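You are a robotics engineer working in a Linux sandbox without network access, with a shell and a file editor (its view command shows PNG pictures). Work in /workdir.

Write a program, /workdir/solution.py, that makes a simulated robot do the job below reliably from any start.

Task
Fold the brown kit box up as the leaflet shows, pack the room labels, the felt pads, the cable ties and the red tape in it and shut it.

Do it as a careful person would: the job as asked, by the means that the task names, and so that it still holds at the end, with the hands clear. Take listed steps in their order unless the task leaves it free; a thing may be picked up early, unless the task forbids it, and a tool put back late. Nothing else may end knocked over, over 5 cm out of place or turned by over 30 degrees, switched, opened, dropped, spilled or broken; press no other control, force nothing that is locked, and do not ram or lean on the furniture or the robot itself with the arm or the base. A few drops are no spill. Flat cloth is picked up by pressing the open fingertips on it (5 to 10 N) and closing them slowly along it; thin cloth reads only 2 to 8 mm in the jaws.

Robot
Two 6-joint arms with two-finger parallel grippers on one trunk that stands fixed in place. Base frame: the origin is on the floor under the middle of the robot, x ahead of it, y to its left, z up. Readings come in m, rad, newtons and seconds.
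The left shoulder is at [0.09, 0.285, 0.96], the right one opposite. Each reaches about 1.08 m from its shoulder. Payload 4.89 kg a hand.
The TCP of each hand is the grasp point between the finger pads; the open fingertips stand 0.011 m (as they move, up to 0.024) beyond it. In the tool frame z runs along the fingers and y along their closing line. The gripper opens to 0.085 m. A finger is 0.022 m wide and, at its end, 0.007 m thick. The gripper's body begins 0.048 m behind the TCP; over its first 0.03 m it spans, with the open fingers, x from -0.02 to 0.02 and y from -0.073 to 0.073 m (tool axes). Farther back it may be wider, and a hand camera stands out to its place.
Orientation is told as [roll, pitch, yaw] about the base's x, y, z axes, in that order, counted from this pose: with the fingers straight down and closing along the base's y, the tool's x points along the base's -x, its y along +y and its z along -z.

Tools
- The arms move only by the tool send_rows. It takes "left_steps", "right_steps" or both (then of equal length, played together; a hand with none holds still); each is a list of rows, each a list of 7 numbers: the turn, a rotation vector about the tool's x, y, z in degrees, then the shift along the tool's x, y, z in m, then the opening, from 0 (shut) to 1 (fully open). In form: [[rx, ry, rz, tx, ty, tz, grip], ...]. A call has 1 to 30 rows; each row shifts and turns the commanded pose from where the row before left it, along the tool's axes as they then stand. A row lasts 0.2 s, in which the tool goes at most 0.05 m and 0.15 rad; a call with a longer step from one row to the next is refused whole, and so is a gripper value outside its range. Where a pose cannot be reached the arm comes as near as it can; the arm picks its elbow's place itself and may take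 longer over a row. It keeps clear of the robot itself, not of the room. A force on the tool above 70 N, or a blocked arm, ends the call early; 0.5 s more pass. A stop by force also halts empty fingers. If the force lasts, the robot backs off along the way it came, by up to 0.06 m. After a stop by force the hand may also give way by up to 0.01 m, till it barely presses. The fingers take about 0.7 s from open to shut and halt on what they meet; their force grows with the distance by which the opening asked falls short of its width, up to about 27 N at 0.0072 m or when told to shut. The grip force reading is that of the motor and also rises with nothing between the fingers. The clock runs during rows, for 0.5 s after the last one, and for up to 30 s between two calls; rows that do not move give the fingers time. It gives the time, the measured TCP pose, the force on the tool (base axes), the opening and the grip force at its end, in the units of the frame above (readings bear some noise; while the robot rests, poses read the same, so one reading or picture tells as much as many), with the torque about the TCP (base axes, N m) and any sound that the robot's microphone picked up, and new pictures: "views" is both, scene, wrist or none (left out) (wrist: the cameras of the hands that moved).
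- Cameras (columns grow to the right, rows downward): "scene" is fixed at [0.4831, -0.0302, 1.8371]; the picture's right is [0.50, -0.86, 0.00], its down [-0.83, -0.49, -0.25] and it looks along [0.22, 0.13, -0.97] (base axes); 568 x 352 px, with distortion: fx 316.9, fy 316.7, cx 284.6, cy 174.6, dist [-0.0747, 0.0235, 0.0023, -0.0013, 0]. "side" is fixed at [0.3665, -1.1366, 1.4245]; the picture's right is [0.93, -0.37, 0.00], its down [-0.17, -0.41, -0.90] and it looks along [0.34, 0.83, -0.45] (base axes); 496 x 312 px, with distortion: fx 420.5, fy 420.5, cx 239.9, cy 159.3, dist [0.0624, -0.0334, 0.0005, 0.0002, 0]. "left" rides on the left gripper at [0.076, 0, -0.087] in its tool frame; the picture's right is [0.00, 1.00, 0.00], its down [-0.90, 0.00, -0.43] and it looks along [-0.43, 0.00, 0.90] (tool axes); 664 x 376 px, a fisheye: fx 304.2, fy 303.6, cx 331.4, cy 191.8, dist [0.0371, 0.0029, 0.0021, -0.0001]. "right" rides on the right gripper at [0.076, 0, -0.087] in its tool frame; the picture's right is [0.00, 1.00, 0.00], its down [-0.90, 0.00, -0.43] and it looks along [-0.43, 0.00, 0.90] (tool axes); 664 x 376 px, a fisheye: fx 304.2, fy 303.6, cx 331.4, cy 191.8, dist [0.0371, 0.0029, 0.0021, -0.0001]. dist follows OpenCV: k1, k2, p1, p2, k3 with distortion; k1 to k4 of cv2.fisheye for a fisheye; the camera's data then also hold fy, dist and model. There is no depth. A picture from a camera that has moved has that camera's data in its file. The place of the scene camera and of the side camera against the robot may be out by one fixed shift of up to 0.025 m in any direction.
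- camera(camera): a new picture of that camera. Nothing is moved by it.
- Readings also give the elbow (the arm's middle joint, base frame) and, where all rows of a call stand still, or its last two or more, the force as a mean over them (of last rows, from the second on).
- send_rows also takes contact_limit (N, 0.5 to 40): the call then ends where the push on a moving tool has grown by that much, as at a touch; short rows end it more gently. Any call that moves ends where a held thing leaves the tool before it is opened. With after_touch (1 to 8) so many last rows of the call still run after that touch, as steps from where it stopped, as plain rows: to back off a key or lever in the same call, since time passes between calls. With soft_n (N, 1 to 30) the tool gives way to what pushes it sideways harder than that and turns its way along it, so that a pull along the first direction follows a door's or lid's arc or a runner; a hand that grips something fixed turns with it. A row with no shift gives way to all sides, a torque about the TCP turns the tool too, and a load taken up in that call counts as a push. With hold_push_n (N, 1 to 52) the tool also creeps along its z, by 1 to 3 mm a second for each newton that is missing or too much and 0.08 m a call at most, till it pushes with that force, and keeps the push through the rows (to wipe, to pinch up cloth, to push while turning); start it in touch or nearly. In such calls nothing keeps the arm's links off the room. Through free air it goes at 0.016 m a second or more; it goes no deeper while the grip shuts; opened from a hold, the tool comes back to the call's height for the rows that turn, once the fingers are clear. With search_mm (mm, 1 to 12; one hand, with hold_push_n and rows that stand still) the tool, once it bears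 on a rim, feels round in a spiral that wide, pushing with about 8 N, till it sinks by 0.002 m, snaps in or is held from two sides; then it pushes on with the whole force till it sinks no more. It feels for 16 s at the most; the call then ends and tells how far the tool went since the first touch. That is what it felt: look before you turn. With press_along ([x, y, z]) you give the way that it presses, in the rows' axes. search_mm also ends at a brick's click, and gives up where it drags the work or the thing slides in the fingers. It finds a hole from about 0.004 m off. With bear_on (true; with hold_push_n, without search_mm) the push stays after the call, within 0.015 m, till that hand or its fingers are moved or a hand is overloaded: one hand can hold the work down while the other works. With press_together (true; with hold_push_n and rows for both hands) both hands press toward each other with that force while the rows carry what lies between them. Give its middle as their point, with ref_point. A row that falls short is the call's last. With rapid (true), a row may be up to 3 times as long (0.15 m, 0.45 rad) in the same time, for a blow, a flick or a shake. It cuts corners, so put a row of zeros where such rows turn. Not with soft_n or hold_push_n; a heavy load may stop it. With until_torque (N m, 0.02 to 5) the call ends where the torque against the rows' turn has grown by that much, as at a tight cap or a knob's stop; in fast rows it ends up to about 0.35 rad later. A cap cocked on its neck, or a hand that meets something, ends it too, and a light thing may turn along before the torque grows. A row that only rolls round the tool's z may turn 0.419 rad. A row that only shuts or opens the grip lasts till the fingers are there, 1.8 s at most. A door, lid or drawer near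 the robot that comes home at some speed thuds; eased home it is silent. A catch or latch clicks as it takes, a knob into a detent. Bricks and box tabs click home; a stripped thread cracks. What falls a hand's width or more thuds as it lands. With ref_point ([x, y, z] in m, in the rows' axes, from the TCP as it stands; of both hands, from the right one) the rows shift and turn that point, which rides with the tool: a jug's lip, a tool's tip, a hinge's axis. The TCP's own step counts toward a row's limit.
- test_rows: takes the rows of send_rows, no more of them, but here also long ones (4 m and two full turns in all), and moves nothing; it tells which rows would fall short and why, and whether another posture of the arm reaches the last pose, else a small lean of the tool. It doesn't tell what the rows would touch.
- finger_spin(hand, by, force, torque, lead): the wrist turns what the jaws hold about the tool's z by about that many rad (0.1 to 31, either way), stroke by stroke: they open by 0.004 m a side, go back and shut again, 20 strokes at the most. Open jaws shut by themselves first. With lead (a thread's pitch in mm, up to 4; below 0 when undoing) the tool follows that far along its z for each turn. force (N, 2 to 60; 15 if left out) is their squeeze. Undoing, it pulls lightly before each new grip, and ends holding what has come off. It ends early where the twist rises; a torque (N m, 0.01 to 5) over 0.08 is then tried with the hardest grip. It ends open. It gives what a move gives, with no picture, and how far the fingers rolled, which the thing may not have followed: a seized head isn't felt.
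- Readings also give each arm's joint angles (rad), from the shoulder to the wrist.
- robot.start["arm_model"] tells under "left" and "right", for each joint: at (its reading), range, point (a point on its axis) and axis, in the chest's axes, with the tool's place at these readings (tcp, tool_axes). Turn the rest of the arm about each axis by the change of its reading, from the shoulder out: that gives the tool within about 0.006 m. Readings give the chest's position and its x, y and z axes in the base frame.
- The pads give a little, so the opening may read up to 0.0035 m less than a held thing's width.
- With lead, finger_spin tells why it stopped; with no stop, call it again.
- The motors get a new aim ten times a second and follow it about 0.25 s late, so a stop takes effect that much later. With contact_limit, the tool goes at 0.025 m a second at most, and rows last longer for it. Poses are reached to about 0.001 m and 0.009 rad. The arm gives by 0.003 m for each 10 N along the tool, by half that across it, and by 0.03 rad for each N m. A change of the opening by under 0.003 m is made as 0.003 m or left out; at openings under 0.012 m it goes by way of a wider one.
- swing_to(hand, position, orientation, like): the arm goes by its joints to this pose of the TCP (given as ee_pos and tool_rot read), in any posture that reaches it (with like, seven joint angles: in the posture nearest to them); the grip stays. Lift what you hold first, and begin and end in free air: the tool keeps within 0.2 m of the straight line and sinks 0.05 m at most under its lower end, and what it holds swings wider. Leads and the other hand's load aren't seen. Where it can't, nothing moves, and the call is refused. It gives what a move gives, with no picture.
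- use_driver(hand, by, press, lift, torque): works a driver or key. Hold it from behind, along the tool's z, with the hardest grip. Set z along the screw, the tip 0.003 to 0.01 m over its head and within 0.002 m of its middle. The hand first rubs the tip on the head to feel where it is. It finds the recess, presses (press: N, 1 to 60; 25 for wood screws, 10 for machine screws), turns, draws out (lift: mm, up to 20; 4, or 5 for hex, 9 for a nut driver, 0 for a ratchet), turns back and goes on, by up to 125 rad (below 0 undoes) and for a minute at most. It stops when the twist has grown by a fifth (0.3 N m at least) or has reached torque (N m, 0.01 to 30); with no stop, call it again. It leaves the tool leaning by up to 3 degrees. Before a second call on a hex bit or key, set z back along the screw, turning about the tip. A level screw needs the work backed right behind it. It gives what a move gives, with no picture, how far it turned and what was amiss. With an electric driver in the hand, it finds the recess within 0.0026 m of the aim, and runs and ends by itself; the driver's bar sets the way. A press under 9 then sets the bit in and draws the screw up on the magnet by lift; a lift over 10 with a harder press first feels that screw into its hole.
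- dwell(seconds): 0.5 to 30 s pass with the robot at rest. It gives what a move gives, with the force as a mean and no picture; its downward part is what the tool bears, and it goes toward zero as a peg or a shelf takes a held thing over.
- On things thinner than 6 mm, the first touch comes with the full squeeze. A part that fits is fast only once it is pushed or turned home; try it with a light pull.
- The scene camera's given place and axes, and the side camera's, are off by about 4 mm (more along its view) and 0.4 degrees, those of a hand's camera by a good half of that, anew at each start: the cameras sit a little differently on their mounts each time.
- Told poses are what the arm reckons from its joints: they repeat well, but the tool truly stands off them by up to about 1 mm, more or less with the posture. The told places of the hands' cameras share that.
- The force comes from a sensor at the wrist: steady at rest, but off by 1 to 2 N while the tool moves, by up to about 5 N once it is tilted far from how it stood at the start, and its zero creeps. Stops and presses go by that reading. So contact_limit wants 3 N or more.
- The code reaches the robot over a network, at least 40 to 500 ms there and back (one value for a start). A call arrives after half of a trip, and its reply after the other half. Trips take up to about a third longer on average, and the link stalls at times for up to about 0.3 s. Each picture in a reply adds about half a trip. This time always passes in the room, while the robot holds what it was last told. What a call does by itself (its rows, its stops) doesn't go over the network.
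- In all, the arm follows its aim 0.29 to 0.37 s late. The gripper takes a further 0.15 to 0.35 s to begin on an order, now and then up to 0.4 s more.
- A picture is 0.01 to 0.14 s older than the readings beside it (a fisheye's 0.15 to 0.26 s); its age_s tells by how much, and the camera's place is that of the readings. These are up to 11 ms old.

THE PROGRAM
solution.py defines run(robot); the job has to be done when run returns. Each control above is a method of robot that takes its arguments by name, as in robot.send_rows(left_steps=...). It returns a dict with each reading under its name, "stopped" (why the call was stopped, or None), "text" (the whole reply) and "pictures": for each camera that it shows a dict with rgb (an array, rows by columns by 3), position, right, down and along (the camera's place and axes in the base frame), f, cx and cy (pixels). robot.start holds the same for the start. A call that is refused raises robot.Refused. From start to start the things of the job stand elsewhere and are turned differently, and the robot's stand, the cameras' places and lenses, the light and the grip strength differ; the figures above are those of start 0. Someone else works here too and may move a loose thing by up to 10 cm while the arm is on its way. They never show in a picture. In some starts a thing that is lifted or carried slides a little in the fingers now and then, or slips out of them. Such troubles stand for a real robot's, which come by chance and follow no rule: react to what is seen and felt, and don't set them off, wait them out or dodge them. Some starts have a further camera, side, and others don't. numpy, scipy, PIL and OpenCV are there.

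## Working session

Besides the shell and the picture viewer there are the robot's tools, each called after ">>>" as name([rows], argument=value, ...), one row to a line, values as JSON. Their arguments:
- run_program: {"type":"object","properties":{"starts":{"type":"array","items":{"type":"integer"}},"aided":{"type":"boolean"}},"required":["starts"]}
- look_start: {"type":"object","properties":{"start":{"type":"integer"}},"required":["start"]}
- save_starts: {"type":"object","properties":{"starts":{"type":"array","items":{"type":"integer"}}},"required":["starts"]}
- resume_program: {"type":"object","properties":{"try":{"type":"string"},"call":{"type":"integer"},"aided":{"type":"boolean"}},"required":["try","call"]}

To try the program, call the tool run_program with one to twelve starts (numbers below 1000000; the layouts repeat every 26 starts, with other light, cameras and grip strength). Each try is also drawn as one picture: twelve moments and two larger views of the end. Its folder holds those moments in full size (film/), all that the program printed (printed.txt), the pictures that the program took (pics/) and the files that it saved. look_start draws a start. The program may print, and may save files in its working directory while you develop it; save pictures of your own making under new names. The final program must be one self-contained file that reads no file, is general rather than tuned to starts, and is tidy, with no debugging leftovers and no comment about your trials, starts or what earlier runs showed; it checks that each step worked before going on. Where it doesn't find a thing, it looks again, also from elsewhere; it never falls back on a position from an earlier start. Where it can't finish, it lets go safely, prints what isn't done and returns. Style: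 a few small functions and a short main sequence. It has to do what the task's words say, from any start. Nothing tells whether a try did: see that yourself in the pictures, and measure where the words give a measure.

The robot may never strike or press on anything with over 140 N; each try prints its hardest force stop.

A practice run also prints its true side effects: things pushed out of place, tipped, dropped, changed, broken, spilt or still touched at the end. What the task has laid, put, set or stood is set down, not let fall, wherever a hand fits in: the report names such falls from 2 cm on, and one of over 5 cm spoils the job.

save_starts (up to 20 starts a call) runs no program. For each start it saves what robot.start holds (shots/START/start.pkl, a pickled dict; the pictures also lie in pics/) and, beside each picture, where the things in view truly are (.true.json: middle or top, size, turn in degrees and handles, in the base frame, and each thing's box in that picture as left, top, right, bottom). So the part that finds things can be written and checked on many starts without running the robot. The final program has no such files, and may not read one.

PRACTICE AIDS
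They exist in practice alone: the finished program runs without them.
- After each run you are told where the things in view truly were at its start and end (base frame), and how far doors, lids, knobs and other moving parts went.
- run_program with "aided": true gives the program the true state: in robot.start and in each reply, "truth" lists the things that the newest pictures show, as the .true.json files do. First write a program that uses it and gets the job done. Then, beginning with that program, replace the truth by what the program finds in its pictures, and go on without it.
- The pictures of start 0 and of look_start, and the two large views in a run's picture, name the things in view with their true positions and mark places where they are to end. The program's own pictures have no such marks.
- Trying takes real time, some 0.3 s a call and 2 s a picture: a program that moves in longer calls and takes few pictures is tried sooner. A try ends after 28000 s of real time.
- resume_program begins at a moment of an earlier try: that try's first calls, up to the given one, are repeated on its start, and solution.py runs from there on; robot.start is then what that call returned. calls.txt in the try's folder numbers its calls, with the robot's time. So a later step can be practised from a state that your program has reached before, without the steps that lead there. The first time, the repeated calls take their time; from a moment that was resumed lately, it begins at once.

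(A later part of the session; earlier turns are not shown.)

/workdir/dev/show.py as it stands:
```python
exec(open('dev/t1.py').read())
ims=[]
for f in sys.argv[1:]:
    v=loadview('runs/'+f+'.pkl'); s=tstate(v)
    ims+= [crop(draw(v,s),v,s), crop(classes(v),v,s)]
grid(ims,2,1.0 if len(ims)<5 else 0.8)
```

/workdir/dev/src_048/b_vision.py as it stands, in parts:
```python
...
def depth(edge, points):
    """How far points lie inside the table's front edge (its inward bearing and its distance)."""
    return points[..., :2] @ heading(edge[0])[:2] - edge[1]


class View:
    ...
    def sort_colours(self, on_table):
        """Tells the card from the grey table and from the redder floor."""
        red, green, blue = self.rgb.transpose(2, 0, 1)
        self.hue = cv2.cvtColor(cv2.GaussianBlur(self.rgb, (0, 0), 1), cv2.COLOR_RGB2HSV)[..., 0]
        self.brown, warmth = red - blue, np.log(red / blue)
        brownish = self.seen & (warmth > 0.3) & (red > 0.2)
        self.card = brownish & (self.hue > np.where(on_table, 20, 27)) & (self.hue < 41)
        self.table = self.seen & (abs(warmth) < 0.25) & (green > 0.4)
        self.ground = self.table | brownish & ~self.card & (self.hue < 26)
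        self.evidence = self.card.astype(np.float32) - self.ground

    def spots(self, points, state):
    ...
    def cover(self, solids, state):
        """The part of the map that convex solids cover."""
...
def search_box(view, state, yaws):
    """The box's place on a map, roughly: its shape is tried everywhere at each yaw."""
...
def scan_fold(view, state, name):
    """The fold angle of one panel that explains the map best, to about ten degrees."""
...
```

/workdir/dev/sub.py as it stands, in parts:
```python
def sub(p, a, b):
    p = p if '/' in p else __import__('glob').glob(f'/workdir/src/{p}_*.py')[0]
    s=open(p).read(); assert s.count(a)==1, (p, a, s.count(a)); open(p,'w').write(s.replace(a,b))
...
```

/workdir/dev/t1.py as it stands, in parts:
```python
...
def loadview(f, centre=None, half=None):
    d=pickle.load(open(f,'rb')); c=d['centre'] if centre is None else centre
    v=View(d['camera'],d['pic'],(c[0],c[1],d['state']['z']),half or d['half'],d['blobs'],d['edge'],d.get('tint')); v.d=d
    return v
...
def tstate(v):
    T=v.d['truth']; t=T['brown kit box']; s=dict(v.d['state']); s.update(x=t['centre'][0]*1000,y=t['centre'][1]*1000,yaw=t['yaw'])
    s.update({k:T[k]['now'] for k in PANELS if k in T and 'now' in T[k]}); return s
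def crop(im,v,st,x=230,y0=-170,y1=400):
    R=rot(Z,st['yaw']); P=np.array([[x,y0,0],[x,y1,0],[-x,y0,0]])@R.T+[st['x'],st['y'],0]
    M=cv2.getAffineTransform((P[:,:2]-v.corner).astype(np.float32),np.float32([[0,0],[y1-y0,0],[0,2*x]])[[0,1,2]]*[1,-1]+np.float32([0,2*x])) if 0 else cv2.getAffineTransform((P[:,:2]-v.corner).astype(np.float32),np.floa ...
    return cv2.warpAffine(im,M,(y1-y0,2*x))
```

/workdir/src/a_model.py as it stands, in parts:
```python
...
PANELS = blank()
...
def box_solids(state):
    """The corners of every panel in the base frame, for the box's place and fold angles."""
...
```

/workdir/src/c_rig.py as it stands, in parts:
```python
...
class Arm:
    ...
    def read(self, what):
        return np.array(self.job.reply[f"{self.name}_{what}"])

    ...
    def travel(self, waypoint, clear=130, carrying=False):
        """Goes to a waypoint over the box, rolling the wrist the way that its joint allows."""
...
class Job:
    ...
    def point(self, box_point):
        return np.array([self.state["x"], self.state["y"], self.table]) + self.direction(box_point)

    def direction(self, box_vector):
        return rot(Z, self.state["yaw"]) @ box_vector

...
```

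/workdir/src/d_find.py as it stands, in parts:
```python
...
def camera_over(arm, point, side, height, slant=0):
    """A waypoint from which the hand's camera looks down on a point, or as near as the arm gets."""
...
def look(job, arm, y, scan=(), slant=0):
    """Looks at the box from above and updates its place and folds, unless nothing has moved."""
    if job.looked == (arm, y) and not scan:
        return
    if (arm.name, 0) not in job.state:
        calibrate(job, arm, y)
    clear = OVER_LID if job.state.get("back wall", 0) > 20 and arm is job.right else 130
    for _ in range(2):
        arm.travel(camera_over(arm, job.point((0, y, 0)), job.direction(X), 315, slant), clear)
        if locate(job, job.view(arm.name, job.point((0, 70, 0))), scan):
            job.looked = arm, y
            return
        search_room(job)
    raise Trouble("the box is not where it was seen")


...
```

```bash
cd /workdir && cat dev/t1.py; python3 dev/show.py 054_start24/v021 054_start24/v020
```

```text
import sys,json,glob,pickle,time
exec(open('src/a_model.py').read()+open('src/b_vision.py').read())
def loadpic(f):
    c=json.load(open(f[:-4]+'.json')); c=dict(c); c['rgb']=cv2.imread(f)[...,::-1]; return c
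def truth(k):
    T={}
    for f in glob.glob(f'/workdir/shots/{k}/pics/*.true.json'):
        for t in json.load(open(f))['things']: T[t['name']]=t
    return T
def draw(v,st=None,marks=True):
    im=np.clip(v.rgb[...,::-1]*150,0,255).astype(np.uint8).copy(); im[~v.seen]//=3
    if st:
        for s in box_solids(st):
            cv2.polylines(im,[cv2.convexHull(np.round(8*v.spots(s,st)).astype(np.int32))],True,(255,255,0),1,cv2.LINE_AA,3)
    return im
def classes(v):
    im=np.zeros(v.seen.shape+(3,),np.uint8); im[v.card]=(0,140,255); im[v.ground]=(90,90,90); im[v.table]=(200,200,200); return im
np.set_printoptions(precision=1, suppress=True, linewidth=200)
def loadview(f, centre=None, half=None):
    d=pickle.load(open(f,'rb')); c=d['centre'] if centre is None else centre
    v=View(d['camera'],d['pic'],(c[0],c[1],d['state']['z']),half or d['half'],d['blobs'],d['edge'],d.get('tint')); v.d=d
    return v
def grid(ims,cols,sc=1,out='view/a.png'):
    ims=[cv2.resize(i,None,fx=sc,fy=sc,interpolation=cv2.INTER_AREA) for i in ims]
    while len(ims)%cols: ims.append(ims[0]*0)
    cv2.imwrite(out,np.vstack([np.hstack(ims[i:i+cols]) for i in range(0,len(ims),cols)]))
def tstate(v):
    T=v.d['truth']; t=T['brown kit box']; s=dict(v.d['state']); s.update(x=t['centre'][0]*1000,y=t['centre'][1]*1000,yaw=t['yaw'])
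    s.update({k:T[k]['now'] for k in PANELS if k in T and 'now' in T[k]}); return s
def crop(im,v,st,x=230,y0=-170,y1=400):
    R=rot(Z,st['yaw']); P=np.array([[x,y0,0],[x,y1,0],[-x,y0,0]])@R.T+[st['x'],st['y'],0]
    M=cv2.getAffineTransform((P[:,:2]-v.corner).astype(np.float32),np.float32([[0,0],[y1-y0,0],[0,2*x]])[[0,1,2]]*[1,-1]+np.float32([0,2*x])) if 0 else cv2.getAffineTransform((P[:,:2]-v.corner).astype(np.float32),np.float32([[0,2*x],[y1-y0,2*x],[0,0]]))
    return cv2.warpAffine(im,M,(y1-y0,2*x))
```

View /workdir/view/a.png

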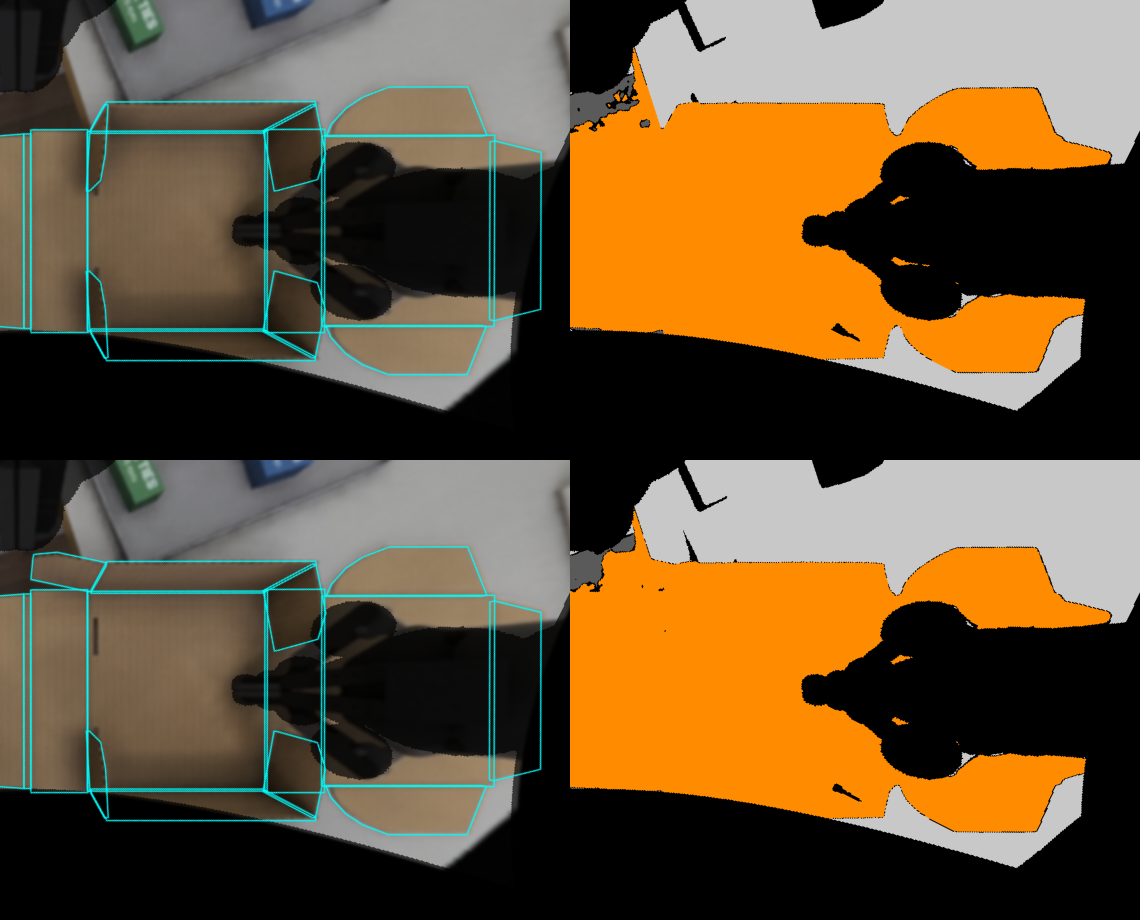

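```bash
cd /workdir && cat > dev/t40.py <<'E'
exec(open('dev/t1.py').read())
import os
for d in sorted(glob.glob('runs/048_*')+glob.glob('runs/05[34]_*')):
    fs=sorted(glob.glob(d+'/v0*.pkl'))[8:22:2]
    F=[];C=[];B=[]
    for f in fs:
        try: v=loadview(f)
        except Exception as e: continue
        if v.camera=='scene' or not v.d['edge'] or 'brown kit box' not in v.d['truth']: continue
        s=tstate(v); cov=v.cover(box_solids(s),s)
        g=np.stack(np.meshgrid(*[np.arange(v.seen.shape[0]*1.0)]*2),-1)+v.corner
        dep=depth(v.d['edge'],g)
        near=np.hypot(*(g-[s['x'],s['y']]).transpose(2,0,1))<260
        out=cv2.dilate(cov,np.ones((15,15)))==0; ins=cv2.erode(cov,np.ones((9,9)))>0
        fl=v.seen&out&(dep<-30)&near
        F.append(np.c_[v.hue[fl],v.rgb[fl][:,1],v.card[fl]])
        ears=[sol for n,sol in zip(PANELS,box_solids(s)) if 'ear' in n and s.get(n,0)<20]
        if ears:
            m=(cv2.erode(v.cover(ears,s),np.ones((7,7)))>0)&v.seen
            C.append(np.c_[v.hue[m],v.rgb[m][:,1],v.card[m]])
    F=np.vstack(F);C=np.vstack(C)
    p=lambda a:np.round(np.percentile(a,[5,50,95]),2).tolist()
    print(d[5:],'floor hue',p(F[:,0]),'g',p(F[:,1]),'card%.2f'%F[:,2].mean(),'| ear hue',p(C[:,0]),'g',p(C[:,1]))
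E
python3 dev/t40.py
```

```text
048_start117 floor hue [20.18, 131.81, 165.21] g [0.27, 1.05, 1.13] card0.00 | ear hue [29.67, 33.23, 34.08] g [0.38, 0.7, 0.73]
048_start120 floor hue [18.25, 49.72, 69.95] g [0.32, 1.46, 1.5] card0.00 | ear hue [29.23, 31.56, 33.26] g [0.38, 0.72, 0.83]
048_start130 floor hue [13.39, 96.22, 173.8] g [0.42, 0.79, 0.87] card0.00 | ear hue [28.71, 30.92, 32.12] g [0.38, 0.72, 0.8]
048_start131 floor hue [17.61, 22.16, 170.17] g [0.35, 0.42, 1.1] card0.00 | ear hue [29.56, 31.38, 32.87] g [0.39, 0.71, 0.79]
048_start132 floor hue [16.98, 21.12, 187.24] g [0.33, 0.4, 0.81] card0.00 | ear hue [29.36, 30.94, 32.15] g [0.41, 0.78, 0.87]
048_start134 floor hue [14.51, 20.12, 44.5] g [0.38, 0.48, 0.69] card0.00 | ear hue [28.18, 32.38, 34.06] g [0.4, 0.66, 0.8]
048_start143 floor hue [14.96, 20.48, 225.42] g [0.44, 0.55, 0.98] card0.00 | ear hue [27.94, 32.34, 33.69] g [0.42, 0.71, 0.8]
048_start146 floor hue [19.28, 79.39, 151.34] g [0.31, 0.86, 0.98] card0.00 | ear hue [29.43, 31.43, 32.82] g [0.45, 0.82, 0.99]
053_start24 floor hue [15.28, 25.3, 319.1] g [0.16, 0.37, 0.7] card0.01 | ear hue [27.95, 29.41, 32.31] g [0.33, 0.51, 0.68]
053_start3 floor hue [17.93, 24.37, 256.78] g [0.19, 0.43, 0.92] card0.01 | ear hue [27.54, 29.81, 33.29] g [0.4, 0.71, 0.82]
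054_start24 floor hue [15.13, 24.23, 301.0] g [0.16, 0.34, 0.68] card0.00 | ear hue [27.88, 29.22, 32.3] g [0.32, 0.5, 0.66]
054_start3 floor hue [17.61, 24.27, 254.68] g [0.2, 0.43, 0.93] card0.00 | ear hue [27.52, 29.91, 33.43] g [0.42, 0.7, 0.83]
```

```bash
cd /workdir && cat > dev/t41.py <<'E'
exec(open('dev/t1.py').read())
for f in ['runs/054_start24/v021.pkl','runs/054_start3/v019.pkl','runs/053_start24/v019.pkl']:
    v=loadview(f); print(v.d['edge'])
v=loadview('runs/054_start24/v021.pkl'); s=tstate(v)
H=crop(v.hue,v,s); G=crop(v.rgb[...,1],v,s)
print(H[60:140:8,0:120:8].round().astype(int)); print((100*G[60:140:8,0:120:8]).round().astype(int))
g=np.stack(np.meshgrid(*[np.arange(v.seen.shape[0]*1.0)]*2),-1)+v.corner
D=crop(depth(v.d['edge'],g).astype(np.float32),v,s); print(D[60:140:8,0:120:8].round().astype(int))
cv2.imwrite('view/a.png',v.d['pic']['rgb'][...,::-1])
E
python3 dev/t41.py
```

```text
(np.float64(-44.8455987684658), np.float64(599.4080614746211))
(np.float64(-45.02339458218545), np.float64(596.4230498636712))
(np.float64(-44.84634250275909), np.float64(599.6197237701674))
[[269 277 310 277 282 335 331  17  32  36  39  54  40  24 263]
 [274 278 306 280 277 333 348   5  30  32  47  44  42  36  16]
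 [270 279 305 273 274 247 332  22  27  31  50  46  43  43  40]
 [274 287 309 278 305  24  23  25  27  32  31  50  42  39  40]
 [349  21  22  18  20  25  27  26  26  31  33  41  40  33  40]
 [ 23  24  24  24  24  24  27  27  26  29  32  41  42  38  35]
 [ 25  26  24  23  24  26  25  25  28  28  32  33  40  31  29]
 [ 25  24  24  25  26  29  30  31  29  28  31  34  37  31  29]
 [ 25  26  28  26  27  28  28  27  28  25  28  32  31  31  28]
 [ 27  28  28  28  31  33  33  33  32  31  31  31  31  31  27]]
[[ 57  60  35  61  61  19  22  36  49 100 101  99  90  63  66]
 [ 55  60  34  61  61  19  21  50  48  81 102  99  95  76  49]
 [ 63  61  34  61  60  51  44  30  28  53 102 100  98  87  56]
 [ 64  60  37  61  58  26  27  27  27  46 100  99  97  92  74]
 [ 51  33  28  29  28  27  29  29  29  40  82  99  97  91  76]
 [ 28  29  28  26  27  28  29  29  28  30  52  95  93  89  75]
 [ 32  30  28  26  27  29  28  26  24  25  43  90  88  66  43]
 [ 30  29  29  27  25  25  25  25  26  26  34  71  80  40  38]
 [ 30  26  26  24  24  25  25  26  26  25  27  39  48  40  34]
 [ 25  27  27  25  61  74  74  71  63  57  47  34  40  39  33]]
[[-59 -52 -44 -37 -29 -21 -14  -6   1   9  17  24  32  39  47]
 [-62 -54 -47 -39 -32 -24 -16  -9  -1   6  14  22  29  37  44]
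 [-64 -57 -49 -42 -34 -26 -19 -11  -4   4  12  19  27  34  42]
 [-67 -59 -52 -44 -37 -29 -21 -14  -6   1   9  17  24  32  40]
 [-69 -62 -54 -47 -39 -31 -24 -16  -9  -1   7  14  22  29  37]
 [-72 -64 -57 -49 -42 -34 -26 -19 -11  -4   4  12  19  27  35]
 [-74 -67 -59 -52 -44 -36 -29 -21 -14  -6   2   9  17  24  32]
 [-77 -69 -62 -54 -47 -39 -31 -24 -16  -8  -1   7  14  22  29]
 [-79 -72 -64 -57 -49 -41 -34 -26 -19 -11  -3   4  12  19  27]
 [-82 -74 -67 -59 -51 -44 -36 -29 -21 -13  -6   2   9  17  25]]
```

View /workdir/view/a.png

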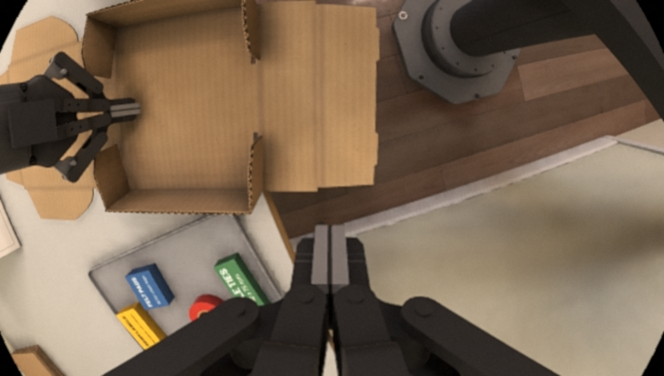

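```bash
cd /workdir && dev/mv 054_start24 60 120 'RBE|LBE|RFE|LFE' | grep fold_ear; echo; dev/mv 054_start24 120 140 'LFE' | grep fold_ear
```

```text
c63 t199 r fold_ear:911 e [0 0 0] F [-0.5 -0.2 0.4] w84.8 g0 H38 K0 487,-432,741 -153.0 0 RFE=-13 RBE=-13 LFE=-13 LBE=-13
c64 t204 r fold_ear:912 e [1 0 0] F [1.4 -1.2 0.8] w84.8 g1 H38 K0 487,-432,741 -153.0 0 RFE=-13 RBE=100 LFE=-13 LBE=-13
c65 t206 r fold_ear:913 e [0 0 0] F [-0.4 -0.4 0.2] w0.0 g33 H38 K0 486,-432,741 -153.0 0 RFE=-13 RBE=81 LFE=-13 LBE=-13
c66 t208 r fold_ear:914 e [1 0 0] F [1.2 -0.1 1.2] w56.0 g1 H38 K0 486,-432,741 -153.0 0 RFE=-13 RBE=80 LFE=-13 LBE=-13
c67 t211 r fold_ear:916 e [0 0 0] F [-2.5 -1.1 -1. ] w26.2 g1 H38 K0 486,-432,741 -153.0 0 RFE=-13 RBE=146 LFE=-13 LBE=-13
c69 t221 r fold_ear:918 e [0 -1 0] F [0. -0.3 -0.1] w54.4 g0 H38 K0 486,-432,741 -153.0 0 RFE=-13 RBE=138 LFE=-13 LBE=-13
c70 t223 r fold_ear:919 e [0 0 0] F [-0.4 -0.5 -0.6] w54.4 g0 H38 K0 486,-432,741 -153.0 0 RFE=-13 RBE=84 LFE=-13 LBE=-13
c73 t233 r fold_ear:911 e [0 0 0] F [-0.3 -0.1 0.2] w84.8 g0 H37 K0 486,-432,741 -153.0 0 RFE=-13 RBE=84 LFE=-13 LBE=-13
c74 t238 r fold_ear:912 e [0 -1 0] F [0.6 -1.8 0.9] w84.8 g0 H38 K0 486,-433,741 -153.0 0 RFE=-13 RBE=84 LFE=-13 LBE=101
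c75 t240 r fold_ear:913 e [0 0 0] F [0.3 -0.4 -0.2] w0.0 g31 H38 K0 486,-433,741 -153.0 0 RFE=-13 RBE=84 LFE=-13 LBE=82
c76 t242 r fold_ear:914 e [0 -1 1] F [-3. -2.1 4.4] w57.0 g3 H38 K0 486,-433,741 -153.0 0 RFE=-13 RBE=84 LFE=-13 LBE=80
c77 t245 r fold_ear:916 e [0 0 -1] F [0.5 -0.1 -0.9] w25.9 g1 H37 K0 486,-433,741 -153.0 0 RFE=-13 RBE=84 LFE=-13 LBE=147
c79 t255 r fold_ear:918 e [0 0 0] F [-0.8 -0.3 0. ] w54.1 g1 H38 K0 486,-433,741 -153.0 0 RFE=-13 RBE=84 LFE=-13 LBE=140
c80 t257 r fold_ear:919 e [0 0 -1] F [-0.2 0. 0. ] w54.1 g0 H37 K0 486,-433,741 -153.0 0 RFE=-13 RBE=84 LFE=-13 LBE=85
c100 t306 l fold_ear:911 e [0 0 0] F [-0.2 -0.3 0.6] w84.8 g0 H38 K0 485,-432,741 -153.0 0 RFE=-13 RBE=84 LFE=-13 LBE=85
c101 t311 l fold_ear:912 e [0 1 0] F [0.2 0.3 0.7] w84.8 g0 H38 K0 485,-432,741 -153.0 0 RFE=102 RBE=84 LFE=-13 LBE=85
c102 t313 l fold_ear:913 e [0 1 0] F [0. -0.7 0.5] w0.0 g30 H38 K0 485,-432,741 -153.0 0 RFE=84 RBE=84 LFE=-13 LBE=85
c103 t315 l fold_ear:914 e [1 1 1] F [2.2 2. 3.9] w56.0 g2 H38 K0 485,-432,741 -153.0 0 RFE=83 RBE=84 LFE=-13 LBE=85
c104 t317 l fold_ear:916 e [-1 0 -1] F [-2.3 0.3 -1.4] w26.2 g2 H38 K0 485,-432,741 -153.0 0 RFE=147 RBE=84 LFE=-13 LBE=85
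c106 t328 l fold_ear:918 e [0 0 0] F [0.9 -0.2 0.8] w54.4 g0 H38 K0 485,-432,741 -153.0 0 RFE=139 RBE=84 LFE=-13 LBE=85
c107 t330 l fold_ear:919 e [1 1 -1] F [0.8 -0.1 0.1] w54.4 g0 H38 K0 485,-432,741 -153.0 0 RFE=86 RBE=84 LFE=-13 LBE=85
c110 t340 l fold_ear:911 e [0 -1 0] F [0.2 0.1 0.6] w85.1 g0 H37 K0 485,-432,741 -153.0 0 RFE=86 RBE=84 LFE=-13 LBE=85
c111 t344 l fold_ear:912 e [-1 0 1] F [-0.1 1.4 1.9] w85.1 g0 H38 K0 485,-432,741 -153.0 0 RFE=86 RBE=84 LFE=105 LBE=85
c112 t347 l fold_ear:913 e [0 0 0] F [1.3 -0.9 0. ] w0.0 g33 H37 K0 485,-432,741 -153.0 0 RFE=86 RBE=84 LFE=83 LBE=85
c113 t349 l fold_ear:914 e [-1 0 2] F [-2. -0.6 3.5] w56.3 g2 H37 K0 485,-432,741 -153.0 0 RFE=86 RBE=84 LFE=83 LBE=85
c114 t351 l fold_ear:916 e [0 0 -1] F [0.8 -0.1 -0.3] w25.9 g1 H38 K0 485,-432,741 -153.0 0 RFE=86 RBE=84 LFE=149 LBE=85
c116 t361 l fold_ear:918 e [0 0 0] F [-0.4 0.3 0.8] w54.1 g0 H37 K0 485,-432,741 -153.0 0 RFE=86 RBE=84 LFE=142 LBE=85
c117 t364 l fold_ear:919 e [-1 0 0] F [-0.2 -0.5 0.7] w54.1 g0 H37 K0 485,-432,741 -153.0 0 RFE=86 RBE=84 LFE=85 LBE=85

c131 t394 l fold_ear:911 e [1 0 0] F [0.5 -0.3 0.2] w85.1 g0 H35 K0 485,-433,741 -153.0 0 LFE=85
c132 t398 l fold_ear:912 e [-1 0 0] F [-0.1 0.4 0.8] w85.1 g0 H35 K0 485,-433,741 -153.0 0 LFE=106
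c133 t401 l fold_ear:913 e [-1 0 0] F [0.6 0.4 0. ] w0.0 g33 H35 K0 485,-433,741 -153.0 0 LFE=86
c134 t403 l fold_ear:914 e [-1 0 0] F [0.8 -0.8 0.6] w56.3 g0 H35 K0 485,-433,741 -153.0 0 LFE=86
c135 t405 l fold_ear:916 e [-1 0 0] F [1.8 -0.3 -0.3] w25.9 g1 H35 K0 485,-433,741 -153.0 0 LFE=148
c137 t415 l fold_ear:918 e [-1 0 0] F [-0.5 -0.7 -0.4] w53.8 g0 H35 K0 485,-433,741 -153.0 0 LFE=141
c138 t418 l fold_ear:919 e [0 0 0] F [0.1 -0.5 0.5] w53.8 g0 H35 K0 485,-433,741 -153.0 0 LFE=86
```

```bash
cd /workdir && cat dev/sub.py; cat > dev/t42.py <<'E'
exec(open('dev/t1.py').read())
# scan results with old/new evidence: for every view after a fold, both for the true state and a wrongly expected one
import re
def ev(v,thr):
    g=np.stack(np.meshgrid(*[np.arange(v.seen.shape[0]*1.0)]*2),-1)+v.corner
    on=depth(v.d['edge'],g)>8
    return (v.card&(on|(v.rgb[...,1]>thr))).astype(np.float32)-v.ground
for d in sys.argv[1:]:
    out=[]
    for f in sorted(glob.glob(d+'/v0*.pkl'))[5:30]:
        v=loadview(f)
        if v.camera=='scene' or not v.d['edge'] or 'brown kit box' not in v.d['truth']: continue
        s=tstate(v)
        for name in PANELS:
            if 'ear' not in name or min(s.get('right side',0),s.get('left side',0))<70 or s.get('front wall',0)>5: continue
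            if ('back' in name)!=(v.camera=='right'): continue
            r=[]
            for thr in (0,0.45):
                v.evidence=ev(v,thr); r.append(scan_fold(v,{**s,name:87},name))
            out.append('%s:%d>%d,%d'%(''.join(w[0] for w in name.split()[:2]),s.get(name,0),*r))
    print(d,' '.join(sorted(set(out))))
E
python3 dev/t42.py runs/054_* runs/048_start1{17,20,30,31,43}
```

```text
def sub(p, a, b):
    p = p if '/' in p else __import__('glob').glob(f'/workdir/src/{p}_*.py')[0]
    s=open(p).read(); assert s.count(a)==1, (p, a, s.count(a)); open(p,'w').write(s.replace(a,b))
def between(p, a, b, new):
    p = p if '/' in p else __import__('glob').glob(f'/workdir/src/{p}_*.py')[0]
    s=open(p).read(); i=s.index(a); j=s.index(b, i) if b else len(s); open(p,'w').write(s[:i]+new+s[j:])
runs/054_start24 lb:-12>0,0 lb:84>87,87 lf:-12>0,0 lf:85>10,87 lf:86>10,87 rb:-13>87,87 rb:84>87,87 rf:-13>0,87 rf:-13>87,87 rf:85>87,87
runs/054_start3 lb:-12>0,0 lb:85>87,87 lf:-12>0,0 lf:84>87,87 rb:-15>87,87 rb:84>87,87 rb:85>87,87 rf:-15>0,0 rf:-15>87,87 rf:85>87,87
runs/048_start117 lb:-8>0,0 lb:85>87,87 lf:-8>0,0 lf:89>87,87 rb:-12>87,87 rb:86>87,87 rf:-12>87,87 rf:86>87,87
runs/048_start120 lb:-10>0,0 lb:86>87,87 lf:-10>0,0 lf:87>87,87 rb:-12>87,87 rb:86>87,87 rf:-12>87,87 rf:87>87,87
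runs/048_start130 lb:-9>0,0 lb:86>87,87 lf:-9>0,0 lf:86>87,87 rb:-12>87,87 rb:84>87,87 rb:85>87,87 rf:-12>87,87 rf:87>87,87
runs/048_start131 lb:-12>0,0 lb:83>87,87 lf:-12>0,0 lf:87>87,87 rb:-12>87,87 rb:86>87,87 rf:-12>87,87 rf:87>87,87
runs/048_start143 lb:-9>0,0 lb:86>87,87 lf:-9>0,0 lf:86>87,87 rb:-13>87,87 rb:86>87,87 rf:-12>30,87 rf:86>87,87
```

```bash
cd /workdir && python3 - <<'E'
exec(open('dev/sub.py').read())
sub('b','''        self.evidence = self.card.astype(np.float32) - self.ground
''','''        self.evidence = (self.card & (on_table | (green > 0.45))).astype(np.float32) - self.ground
''')
sub('b','''        """Tells the card from the grey table and from the redder floor."""''','''        """Tells the card from the grey table and from the redder, darker floor."""''')
sub('d','''    for _ in range(2):
        arm.travel(camera_over(arm, job.point((0, y, 0)), job.direction(X), 315, slant), clear)''','''    x = 55 if any("right" in name for name in scan) else 0
    for _ in range(2):
        arm.travel(camera_over(arm, job.point((x, y, 0)), job.direction(X), 315, slant), clear)''')
E
cat > dev/t43.py <<'E'
exec(open('dev/t1.py').read())
for d in sorted(glob.glob('runs/048_*')+glob.glob('runs/054_*')+glob.glob('runs/04[5-7]_*')):
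    for f in sorted(glob.glob(d+'/v00[12].pkl')):
        v=loadview(f)
        if v.camera!='scene': continue
        st={**v.d['state'],'x':650.0,'y':-100.0}
        a=search_box(v,st,range(0,360,5))[0]
        v.evidence=v.card.astype(np.float32)-v.ground
        print(d[5:],f[-8:-4],'%.2f %.2f'%(a,search_box(v,st,range(0,360,5))[0]),end=' | ')
    print()
E
python3 dev/t43.py; (GAPS=1 python3 dev/mock.py 24 | tail -30)
```

```text
045_start105 v001 1.91 1.91 | 
045_start106 v001 1.78 1.75 | 
045_start108 v001 1.87 1.87 | 
045_start109 v001 1.89 1.89 | 
045_start110 v001 1.88 1.88 | 
045_start111 v001 1.88 1.88 | 
045_start112 v001 1.89 1.89 | 
045_start113 v001 1.75 1.75 | 
046_start105 v001 1.91 1.91 | 
046_start106 v001 1.77 1.74 | 
046_start108 v001 1.87 1.87 | 
046_start112 v001 1.89 1.89 | 
046_start113 v001 1.75 1.75 | 
046_start114 v001 1.87 1.87 | 
046_start115 v001 1.86 1.86 | 
046_start116 v001 1.81 1.79 | 
047_start117 v001 1.82 1.82 | 
047_start119 v001 1.78 1.77 | 
047_start120 v001 1.72 1.72 | 
047_start121 v001 1.87 1.87 | 
047_start122 v001 1.90 1.90 | 
047_start123 v001 1.81 1.78 | 
047_start124 v001 1.80 1.80 | 
047_start125 v001 1.79 1.77 | 
047_start126 v001 1.82 1.82 | 
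047_start127 v001 1.81 1.81 | 
047_start129 v001 1.81 1.80 | 
047_start142 v001 1.78 1.77 | 
048_start117 v001 1.82 1.82 | 
048_start120 v001 1.72 1.72 | 
048_start130 v001 1.81 1.81 | 
048_start131 v001 1.88 1.88 | 
048_start132 v001 1.52 1.51 | 
048_start134 v001 1.89 1.89 | 
048_start143 v001 1.83 1.83 | 
048_start146 v001 1.66 1.59 | 
054_start24 v001 1.29 1.29 | 054_start24 v002 1.56 1.56 | 
054_start3 v001 1.13 1.12 | 054_start3 v002 1.46 1.46 | 
The box is folded, packed and shut.
mock done: t=967 calls=322 pics=55
gap (120, 'fingers', 'fingers', -30) move:472<dbg_move:1362<push_over:825<stand_flap:863
gap (120, 'fingers', 'fingers', -30) move:472<dbg_move:1362<push_over:830<stand_flap:863
gap (103, 'w2', 'upper', 129) move:472<dbg_move:1362<travel:515<fold_ear:911
gap (121, 'w2', 'upper', 68) move:472<dbg_move:1362<fold_ear:912<wrapped:1383
gap (124, 'w1', 'upper', 35) move:472<dbg_move:1362<fold_ear:914<wrapped:1383
gap (125, 'w1', 'upper', 35) move:472<dbg_move:1362<fold_ear:916<wrapped:1383
gap (133, 'w1', 'upper', 36) move:472<dbg_move:1362<fold_ear:918<wrapped:1383
gap (104, 'w2', 'upper', 119) move:472<dbg_move:1362<fold_ear:919<wrapped:1383
gap (101, 'w2', 'upper', 129) move:472<dbg_move:1362<travel:515<look:634
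gap (112, 'hand', 'w1', 217) move:472<dbg_move:1362<travel:515<hold:707
gap (120, 'w2', 'fingers', -26) move:472<dbg_move:1362<swing_wall:934<raise_back_wall:1004
gap (138, 'fingers', 'fingers', 124) move:472<dbg_move:1362<press_lid:1116<shut_lid:1145
gap (135, 'fingers', 'fingers', 88) move:472<dbg_move:1362<press_lid:1118<shut_lid:1145
gap (133, 'fingers', 'fingers', 60) move:472<dbg_move:1362<press_lid:1120<shut_lid:1145
gap (133, 'fingers', 'fingers', 77) move:472<dbg_move:1362<press_lid:1124<shut_lid:1145
```

```bash
cd /workdir && sed -n '/raise_front_wall/,$p' runs/054_start3/log.txt | cut -c1-150; dev/mv 054_start3 118 215 'FW|WT|IW|BW|LID|FLAP' | cut -c1-150
```

```text
c119 t381 raise_front_wall
  v22 l  err [ 0.2  0.6 -0.4] 
  v23 l  err [ 0.2  0.7 -0.4] 
  v24 l  err [-0.2  0.2 -0.4] FW=42/43
c144 t448 roll_front_wall
  v25 l  err [-0.5  0.6 -0.5] 
  v26 l  err [-0.7  0.6 -0.4] 
  v27 l  err [-0.1  0.7  0.3] FW=90/90
c191 t558 raise_back_wall
  v28 r  err [ 1.   0.2 -0.1] RBE=90/85
  v29 r  err [ 1.3  0.4 -0.7] RBE=90/85
  v30 r  err [ 0.5 -0.  -0.7] RBE=90/85
c225 t653 fold_wing left
  v31 r  err [ 0.5 -0.1 -0.7] 
  v32 r  err [ 1.1 -0.2 -0.1] RBE=90/85 LW=91/90
c234 t689 fold_wing right
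  v33 r  err [ 0.7  0.5 -0.5] RW=93/91 RBE=90/85
c241 t723 fold_flap
  v34 r  err [ 0.7  1.5 -0.5] FLAP=54/57 RBE=90/85
c247 t739 open_lid
  v35 r  err [ 0.7 -1.3  0. ] RBE=90/85
  v36 r  err [ 0.5 -1.1  0. ] BW=-2/1 RBE=90/85
  v37 r  err [-0.7 -0.2 -0.2] BW=34/42 LID=25/18
c271 t824 pack felt pads
  v38 felt pads (55, 45, 20) fit 0.96 box [   2.  -249.4] [-0.2 -1. ] -0.6029584207733762 0
  v39 felt pads (55, 45, 20) fit 0.93 box [-40.4  26.5] [-1.  -0.6] -1.8257425630001194 0
c281 t849 pack red tape
  v40 red tape (54, 54, 19) fit 0.97 box [ -55.4 -317.6] [ 0.6 -1.7] -5.840188863137882 0
  v41 red tape (54, 54, 19) fit 0.95 box [-34.6 -33.3] [ 0.3 -0.3] -76.19906178075456 0
c292 t880 pack room labels
  v42 room labels (70, 45, 18) fit 0.96 box [ -61.3 -189.8] [ 0.1 -0.9] -0.5610137910875324 0
  v43 room labels (70, 45, 18) fit 0.93 box [37.6 29. ] [ 0.2 -1. ] 0.11444022772826656 0
c302 t906 pack cable ties
  v44 cable ties (80, 30, 18) fit 0.95 box [ -21.1 -381.6] [-0.1 -0.3] -0.43919132427097907 0
  v45 cable ties (80, 30, 18) fit 0.89 box [ 39.4 -28.5] [-1.3 -0.2] -0.6843605981595147 0
c312 t931 check_goods
  v46 r  err [-0.6  0.4 -0.2] BW=28/38 LID=27/17
c314 t935 shut_lid
  v47 l  err [-0.4  0.6  0.3] BW=88/88 LID=92/93 FLAP=61/86
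c118 t381 l look:634 e [-1 1 0] F [-0.5 -0.1 0.5] w0.0 g19 H38 K0 475,-436,741 -153.0 0
c120 t386 l park:645 e [-1 -1 -1] F [-0.1 -0.1 0.5] w0.0 g18 H39 K0 475,-436,741 -153.0 0
c121 t388 r leave:527 e [-1 0 0] F [-1.2 -2.4 0. ] w0.0 g19 K0 475,-435,741 -153.0 0
c122 t391 r carry_box:740 e [0 -1 -1] F [-0.5 -0.3 1. ] w69.9 g0 K0 475,-435,741 -153.0 0
c123 t393 r carry_box:741 e [0 1 0] F [0.4 -0.3 1.1] w40.0 g0 K0 475,-435,741 -153.0 0
c124 t395 r carry_box:742 e [0 0 0] F [0.3 -0.6 1.3] w2.9 g19 K0 475,-435,741 -153.0 0
c125 t397 r carry_box:747 e [0 0 0] F [0.6 -0.5 0.8] w2.9 g19 K0 438,-402,742 -155.0 0
c126 t399 r carry_box:748 e [0 0 0] F [-0.6 0. 0.8] w60.1 g0 K0 439,-402,741 -155.0 0
c127 t404 l look:634 e [-1 0 1] F [-0.5 0. 0.5] w0.0 g19 K0 439,-402,741 -155.0 0
c129 t409 r hold:707 e [0 1 1] F [-0.5 -1.8 -0.1] w0.0 g19 K0 439,-402,741 -155.0 0
c130 t411 r hold:708 e [0 0 0] F [-1.2 -2.6 0.6] w0.0 g19 K0 439,-402,741 -155.0 0
c131 t412 r hold:710 e [0 0 0] F [-0.4 -2.5 2. ] w0.0 g14 K0 439,-402,741 -155.0 0
c132 t414 r bear_down:495 e [0 0 16] F [-8.6 3.2 51.5] w0.0 g14 K0 439,-402,741 -155.0 0
c133 t416 r bear_down:495 e [2 -1 10] F [-0.1 -1.8 31.8] w0.0 g14 K0 439,-402,741 -155.0 0
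c134 t418 r bear_down:495 e [2 -2 13] F [-4.4 -1.8 41.4] w0.0 g14 K0 439,-402,741 -155.0 0
c135 t421 l look:634 e [0 1 0] F [-0.5 -0.5 0.8] w0.0 g18 H42 K0 439,-402,741 -155.0 0
c137 t426 l take_in_the_air:852 e [0 0 0] F [-0.3 -1.3 1.5] w85.3 g0 H41 K0 439,-402,741 -155.0 0
c138 t431 l take_in_the_air:853 e [0 -1 1] F [0.8 -1.6 3.3] w2.9 g18 H41 K0 44,-402,741 -155.0 0 FW=2 WT=10 IW=12
c139 t434 l take_in_the_air:855 e [0 1 1] F [-1.8 2.1 2.6] w2.9 g19 H41 K0 44,-402,741 -155.0 0 FW=2 WT=13 IW=74
c140 t439 l swing_wall:934 e [-1 1 1] F [-1.3 2.8 3.2] w2.9 g19 H41 K0 44,-402,741 -155.0 0 FW=88 IW=19
c141 t441 l swing_wall:934 e [0 0 2] F [-0.5 3.8 5.6] w2.9 g19 H41 K0 44,-402,741 -155.0 0 FW=48 WT=3 IW=48
c142 t445 l raise_front_wall:947 e [-1 0 0] F [0.1 0.1 0. ] w50.4 g0 H41 K0 44,-402,741 -155.0 0 FW=43 IW=37
c143 t448 l look:634 e [0 0 0] F [-0.5 -0.2 0.4] w0.0 g19 H41 K0 44,-402,741 -155.0 0 FW=43 IW=37
c145 t452 l park:645 e [-1 -1 0] F [-0.6 -0.2 0.5] w0.0 g20 H41 K0 44,-402,741 -155.0 0 FW=43 IW=37
c146 t455 r leave:527 e [0 0 -1] F [-0.7 -2.2 -0.2] w0.0 g19 K0 439,-402,741 -155.0 0 FW=42 IW=37
c147 t458 r carry_box:740 e [0 0 1] F [-0.6 -0.4 1.3] w70.5 g0 K0 439,-402,741 -155.0 0 FW=42 IW=37
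c148 t460 r carry_box:741 e [0 -1 0] F [0.1 -0.3 0.6] w40.3 g0 K0 439,-402,741 -155.0 0 FW=42 IW=37
c149 t462 r carry_box:742 e [0 -1 0] F [-0.7 0.1 1. ] w2.9 g19 K0 44,-401,741 -156.0 0 FW=42 IW=37
c150 t464 r carry_box:747 e [0 0 0] F [-0.5 0.1 0.9] w2.9 g19 K0 476,-439,742 -154.0 0 FW=42 IW=37
c151 t466 r carry_box:748 e [0 0 0] F [-0.4 -0.1 0.3] w60.3 g0 K0 476,-439,742 -154.0 0 FW=42 IW=37
c152 t470 l look:634 e [0 0 0] F [-0.2 -0.1 0.9] w0.0 g19 K0 476,-439,742 -154.0 0 FW=42 IW=37
c154 t474 r hold:707 e [-1 0 1] F [-0.9 -2.4 0.2] w0.0 g20 K0 476,-439,742 -154.0 0 FW=42 IW=37
c155 t476 r hold:708 e [0 0 0] F [-0.9 -1.9 0.7] w0.0 g19 K0 476,-439,742 -154.0 0 FW=42 IW=37
c156 t478 r hold:710 e [0 0 0] F [-0.6 -2. 1.7] w0.0 g14 K0 476,-439,741 -154.0 0 FW=42 IW=37
c157 t480 r bear_down:495 e [0 0 16] F [-8.2 3.3 48.4] w0.0 g14 K0 476,-439,741 -154.0 0 FW=42 IW=37
c158 t482 r bear_down:495 e [2 -1 11] F [-4. -1.4 36.5] w0.0 g14 K0 476,-439,741 -154.0 0 FW=42 IW=37
c159 t483 r bear_down:495 e [2 -1 12] F [-1.5 -0.5 36.1] w0.0 g15 K0 476,-439,741 -154.0 0 FW=42 IW=37
c160 t486 l look:634 e [-1 0 1] F [0. -0.3 0.5] w0.0 g19 H36 K0 476,-439,741 -154.0 0 FW=42 IW=37
c162 t490 l roll_front_wall:963 e [-1 0 0] F [0. -0.2 2. ] w60.8 g0 H36 K0 476,-439,741 -154.0 0 FW=42 IW=37
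c163 t492 l roll_front_wall:965 e [0 0 0] F [-0.4 0.3 1.1] w66.0 g0 H36 K0 476,-439,741 -154.0 0 FW=53 WT=2 IW=40
c164 t494 l roll_front_wall:965 e [0 0 0] F [-1.1 0.5 2.2] w69.2 g0 H36 K0 476,-439,741 -154.0 0 FW=71 WT=3 IW=45
c165 t496 l roll_front_wall:965 e [0 0 0] F [-0.4 1.3 1.7] w62.4 g0 H36 K0 476,-439,741 -154.0 0 FW=86 WT=5 IW=52
c166 t498 l roll_front_wall:965 e [0 0 1] F [-0.3 1.8 4.2] w49.7 g0 H36 K0 476,-439,741 -154.0 0 FW=90 WT=11 IW=70
c167 t500 l roll_front_wall:965 e [0 0 2] F [0.9 1.6 4.3] w44.7 g1 H36 K0 476,-439,741 -154.0 0 FW=90 WT=12 IW=84
c168 t502 l roll_front_wall:965 e [0 0 1] F [0.8 -0.1 3.7] w38.0 g0 H36 K0 476,-439,741 -154.0 0 FW=90 WT=11 IW=111
c169 t504 l roll_front_wall:965 e [0 1 2] F [-0.9 3.5 5.6] w29.9 g15 H36 K0 476,-439,741 -154.0 0 FW=90 WT=13 IW=123
c170 t506 l roll_front_wall:965 e [1 -1 3] F [1.3 -3.8 5.9] w26.8 g4 H36 K0 476,-439,741 -154.0 0 FW=90 WT=17 IW=126
c171 t508 l roll_front_wall:965 e [1 -2 3] F [1.8 -6.6 4.5] w20.8 g9 H36 K0 476,-439,741 -154.0 0 FW=90 WT=31 IW=126
c172 t511 l roll_front_wall:965 e [1 -1 0] F [3. -7.2 0.8] w12.0 g8 H37 K0 476,-439,741 -154.0 0 FW=90 WT=51 IW=123
c173 t513 l roll_front_wall:965 e [1 0 -1] F [2.2 -4.8 0.9] w9.1 g24 H36 K0 476,-439,741 -154.0 0 FW=90 WT=58 IW=122
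c174 t514 l roll_front_wall:966 e [1 0 -1] F [2.5 -4.8 0.8] w9.1 g24 H36 K0 476,-439,741 -154.0 0 FW=90 WT=58 IW=121
c175 t518 l seat_tabs:984 e [0 -1 3] F [-1.5 -2.3 7.9] w14.3 g1 H36 K0 476,-439,741 -154.0 0 FW=90 WT=54 IW=121
c176 t521 l seat_tabs:985 e [0 -1 3] F [-1.5 -4.8 5.8] w10.9 g6 H36 K0 476,-439,741 -154.0 0 FW=90 WT=57 IW=120
c177 t522 l seat_tabs:988 e [-1 0 8] F [-5.7 1.9 18.7] w10.9 g6 H35 K0 476,-439,741 -154.0 0 FW=90 WT=58 IW=119
c178 t524 l seat_tabs:988 e [0 0 10] F [-7.2 3.6 23.5] w10.9 g7 H34 K0 476,-439,741 -154.0 0 FW=90 WT=59 IW=118
c179 t526 l seat_tabs:988 e [0 0 12] F [-8.5 3.7 26.9] w11.2 g7 H34 K0 476,-439,741 -154.0 0 FW=90 WT=65 IW=113
c180 t528 l seat_tabs:988 e [0 0 14] F [-7.4 4.9 30.6] w11.7 g10 H34 K0 476,-439,741 -154.0 0 FW=90 WT=69 IW=108
c181 t531 l seat_tabs:991 e [0 0 13] F [-6.4 2.9 28.4] w10.9 g5 H34 K2 476,-439,741 -154.0 0 FW=90 WT=81 IW=98
c182 t533 l seat_tabs:988 e [1 0 15] F [-8.4 4.6 32.9] w11.2 g6 H34 K2 476,-439,741 -154.0 0 FW=90 WT=81 IW=98
c183 t534 l seat_tabs:988 e [0 0 17] F [-9.8 6.1 36.6] w11.7 g7 H33 K2 476,-439,741 -154.0 0 FW=90 WT=85 IW=95
c184 t536 l seat_tabs:988 e [1 0 19] F [-12. 8.1 41.9] w11.7 g8 H33 K2 476,-44,741 -155.0 0 FW=90 WT=86 IW=94
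c185 t538 l seat_tabs:988 e [1 0 21] F [-13.9 10.3 46.3] w12.0 g8 H32 K2 476,-44,741 -155.0 0 FW=90 WT=88 IW=92
c186 t540 l seat_tabs:988 e [1 0 23] F [-13.6 11.1 50.9] w12.7 g8 H32 K2 477,-44,741 -155.0 0 FW=90 WT=90 IW=91
c188 t551 l seat_tabs:995 e [0 0 1] F [-1.6 -2.1 3.1] w14.0 g0 H35 K2 477,-44,741 -155.0 0 FW=90 WT=90 IW=89
c189 t555 l seat_tabs:996 e [0 0 0] F [-0.2 0.3 0.2] w29.9 g0 H35 K2 477,-44,741 -155.0 0 FW=90 WT=90 IW=89
c190 t558 l look:634 e [0 0 0] F [-0.3 -0.7 0.2] w0.0 g20 H35 K2 477,-44,741 -155.0 0 FW=90 WT=90 IW=89
c192 t562 r leave:527 e [1 0 1] F [-0.8 -1.7 0. ] w0.0 g20 K2 476,-44,741 -155.0 0 FW=90 WT=90 IW=89
c193 t566 r look:634 e [1 0 -1] F [-0.7 -0.4 1.1] w0.0 g20 K2 476,-44,741 -155.0 0 FW=90 WT=90 IW=89
c195 t572 l park:645 e [0 0 0] F [-0.1 -0.1 0.5] w0.0 g19 K2 476,-44,741 -155.0 0 FW=90 WT=90 IW=89
c196 t577 r carry_box:740 e [-1 0 1] F [0.2 -0.9 1.2] w69.9 g0 K2 476,-44,741 -155.0 0 FW=90 WT=90 IW=89
c197 t579 r carry_box:741 e [0 0 0] F [-0.8 -0.3 1.2] w40.0 g0 K2 476,-44,741 -155.0 0 FW=90 WT=90 IW=89
c198 t581 r carry_box:742 e [0 0 0] F [-0.7 -0.4 4.1] w2.9 g19 K2 477,-439,741 -155.0 0 FW=90 WT=90 IW=90
c199 t584 r carry_box:747 e [0 0 -1] F [-0.3 -1. 1.1] w2.9 g18 K2 426,-389,742 -155.0 0 FW=90 WT=90 IW=90
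c200 t586 r carry_box:748 e [0 0 -1] F [-0.3 -0.8 0.9] w60.3 g0 K2 426,-389,741 -155.0 0 FW=90 WT=90 IW=90
c201 t590 r look:634 e [0 0 -1] F [-0.7 0.6 1.5] w0.0 g18 K2 426,-389,741 -155.0 0 FW=90 WT=90 IW=90
c203 t596 l hold:707 e [-1 0 -1] F [-0.2 0.2 1. ] w0.0 g20 K2 426,-389,741 -155.0 0 FW=90 WT=90 IW=90
c204 t598 l hold:708 e [0 0 0] F [-0.3 -0.1 0.8] w0.0 g20 K2 426,-389,741 -155.0 0 FW=90 WT=90 IW=90
c205 t600 l hold:710 e [0 0 0] F [-0.5 -0.5 2. ] w0.0 g15 K2 426,-389,741 -155.0 0 FW=90 WT=90 IW=90
c206 t601 l bear_down:495 e [0 0 16] F [-4.3 6.4 27.7] w0.0 g14 K2 426,-389,741 -155.0 0 FW=90 WT=90 IW=90
c207 t603 l bear_down:495 e [1 -2 21] F [-2.2 3.3 33.8] w0.0 g14 K2 427,-389,741 -155.0 0 FW=90 WT=90 IW=90
c208 t605 l bear_down:495 e [2 -3 23] F [-1.3 0.9 36.5] w0.0 g14 K2 427,-389,741 -155.0 0 FW=90 WT=90 IW=90
c209 t608 r look:634 e [0 0 0] F [-0.2 0.4 1. ] w0.0 g18 H37 K2 427,-389,741 -155.0 0 FW=90 WT=90 IW=90
c211 t612 r lift:803 e [0 0 0] F [-0.2 -0.7 1.5] w84.8 g0 H36 K2 427,-389,741 -155.0 0 FW=90 WT=90 IW=90
c212 t617 r lift:807 e [2 -4 5] F [3.7 -11.5 10.4] w85.5 g2 H37 K2 426,-389,741 -155.0 0 FW=90 WT=90 IW=90 FLAP=56
c213 t619 r take:837 e [1 -1 1] F [0.9 -3.4 2.5] w85.3 g1 H37 K2 426,-389,741 -155.0 0 FW=90 WT=90 IW=90 FLAP=83
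c214 t621 r take:838 e [0 0 1] F [-0.3 -0.4 0.3] w84.8 g0 H37 K2 426,-389,741 -155.0 0 FW=90 WT=90 IW=90 FLAP=41
c215 t625 r take:841 e [0 2 1] F [-2.1 4.4 5.2] w3.1 g18 H36 K2 426,-389,741 -155.0 0 FW=90 WT=90 IW=90 FLAP=88
```

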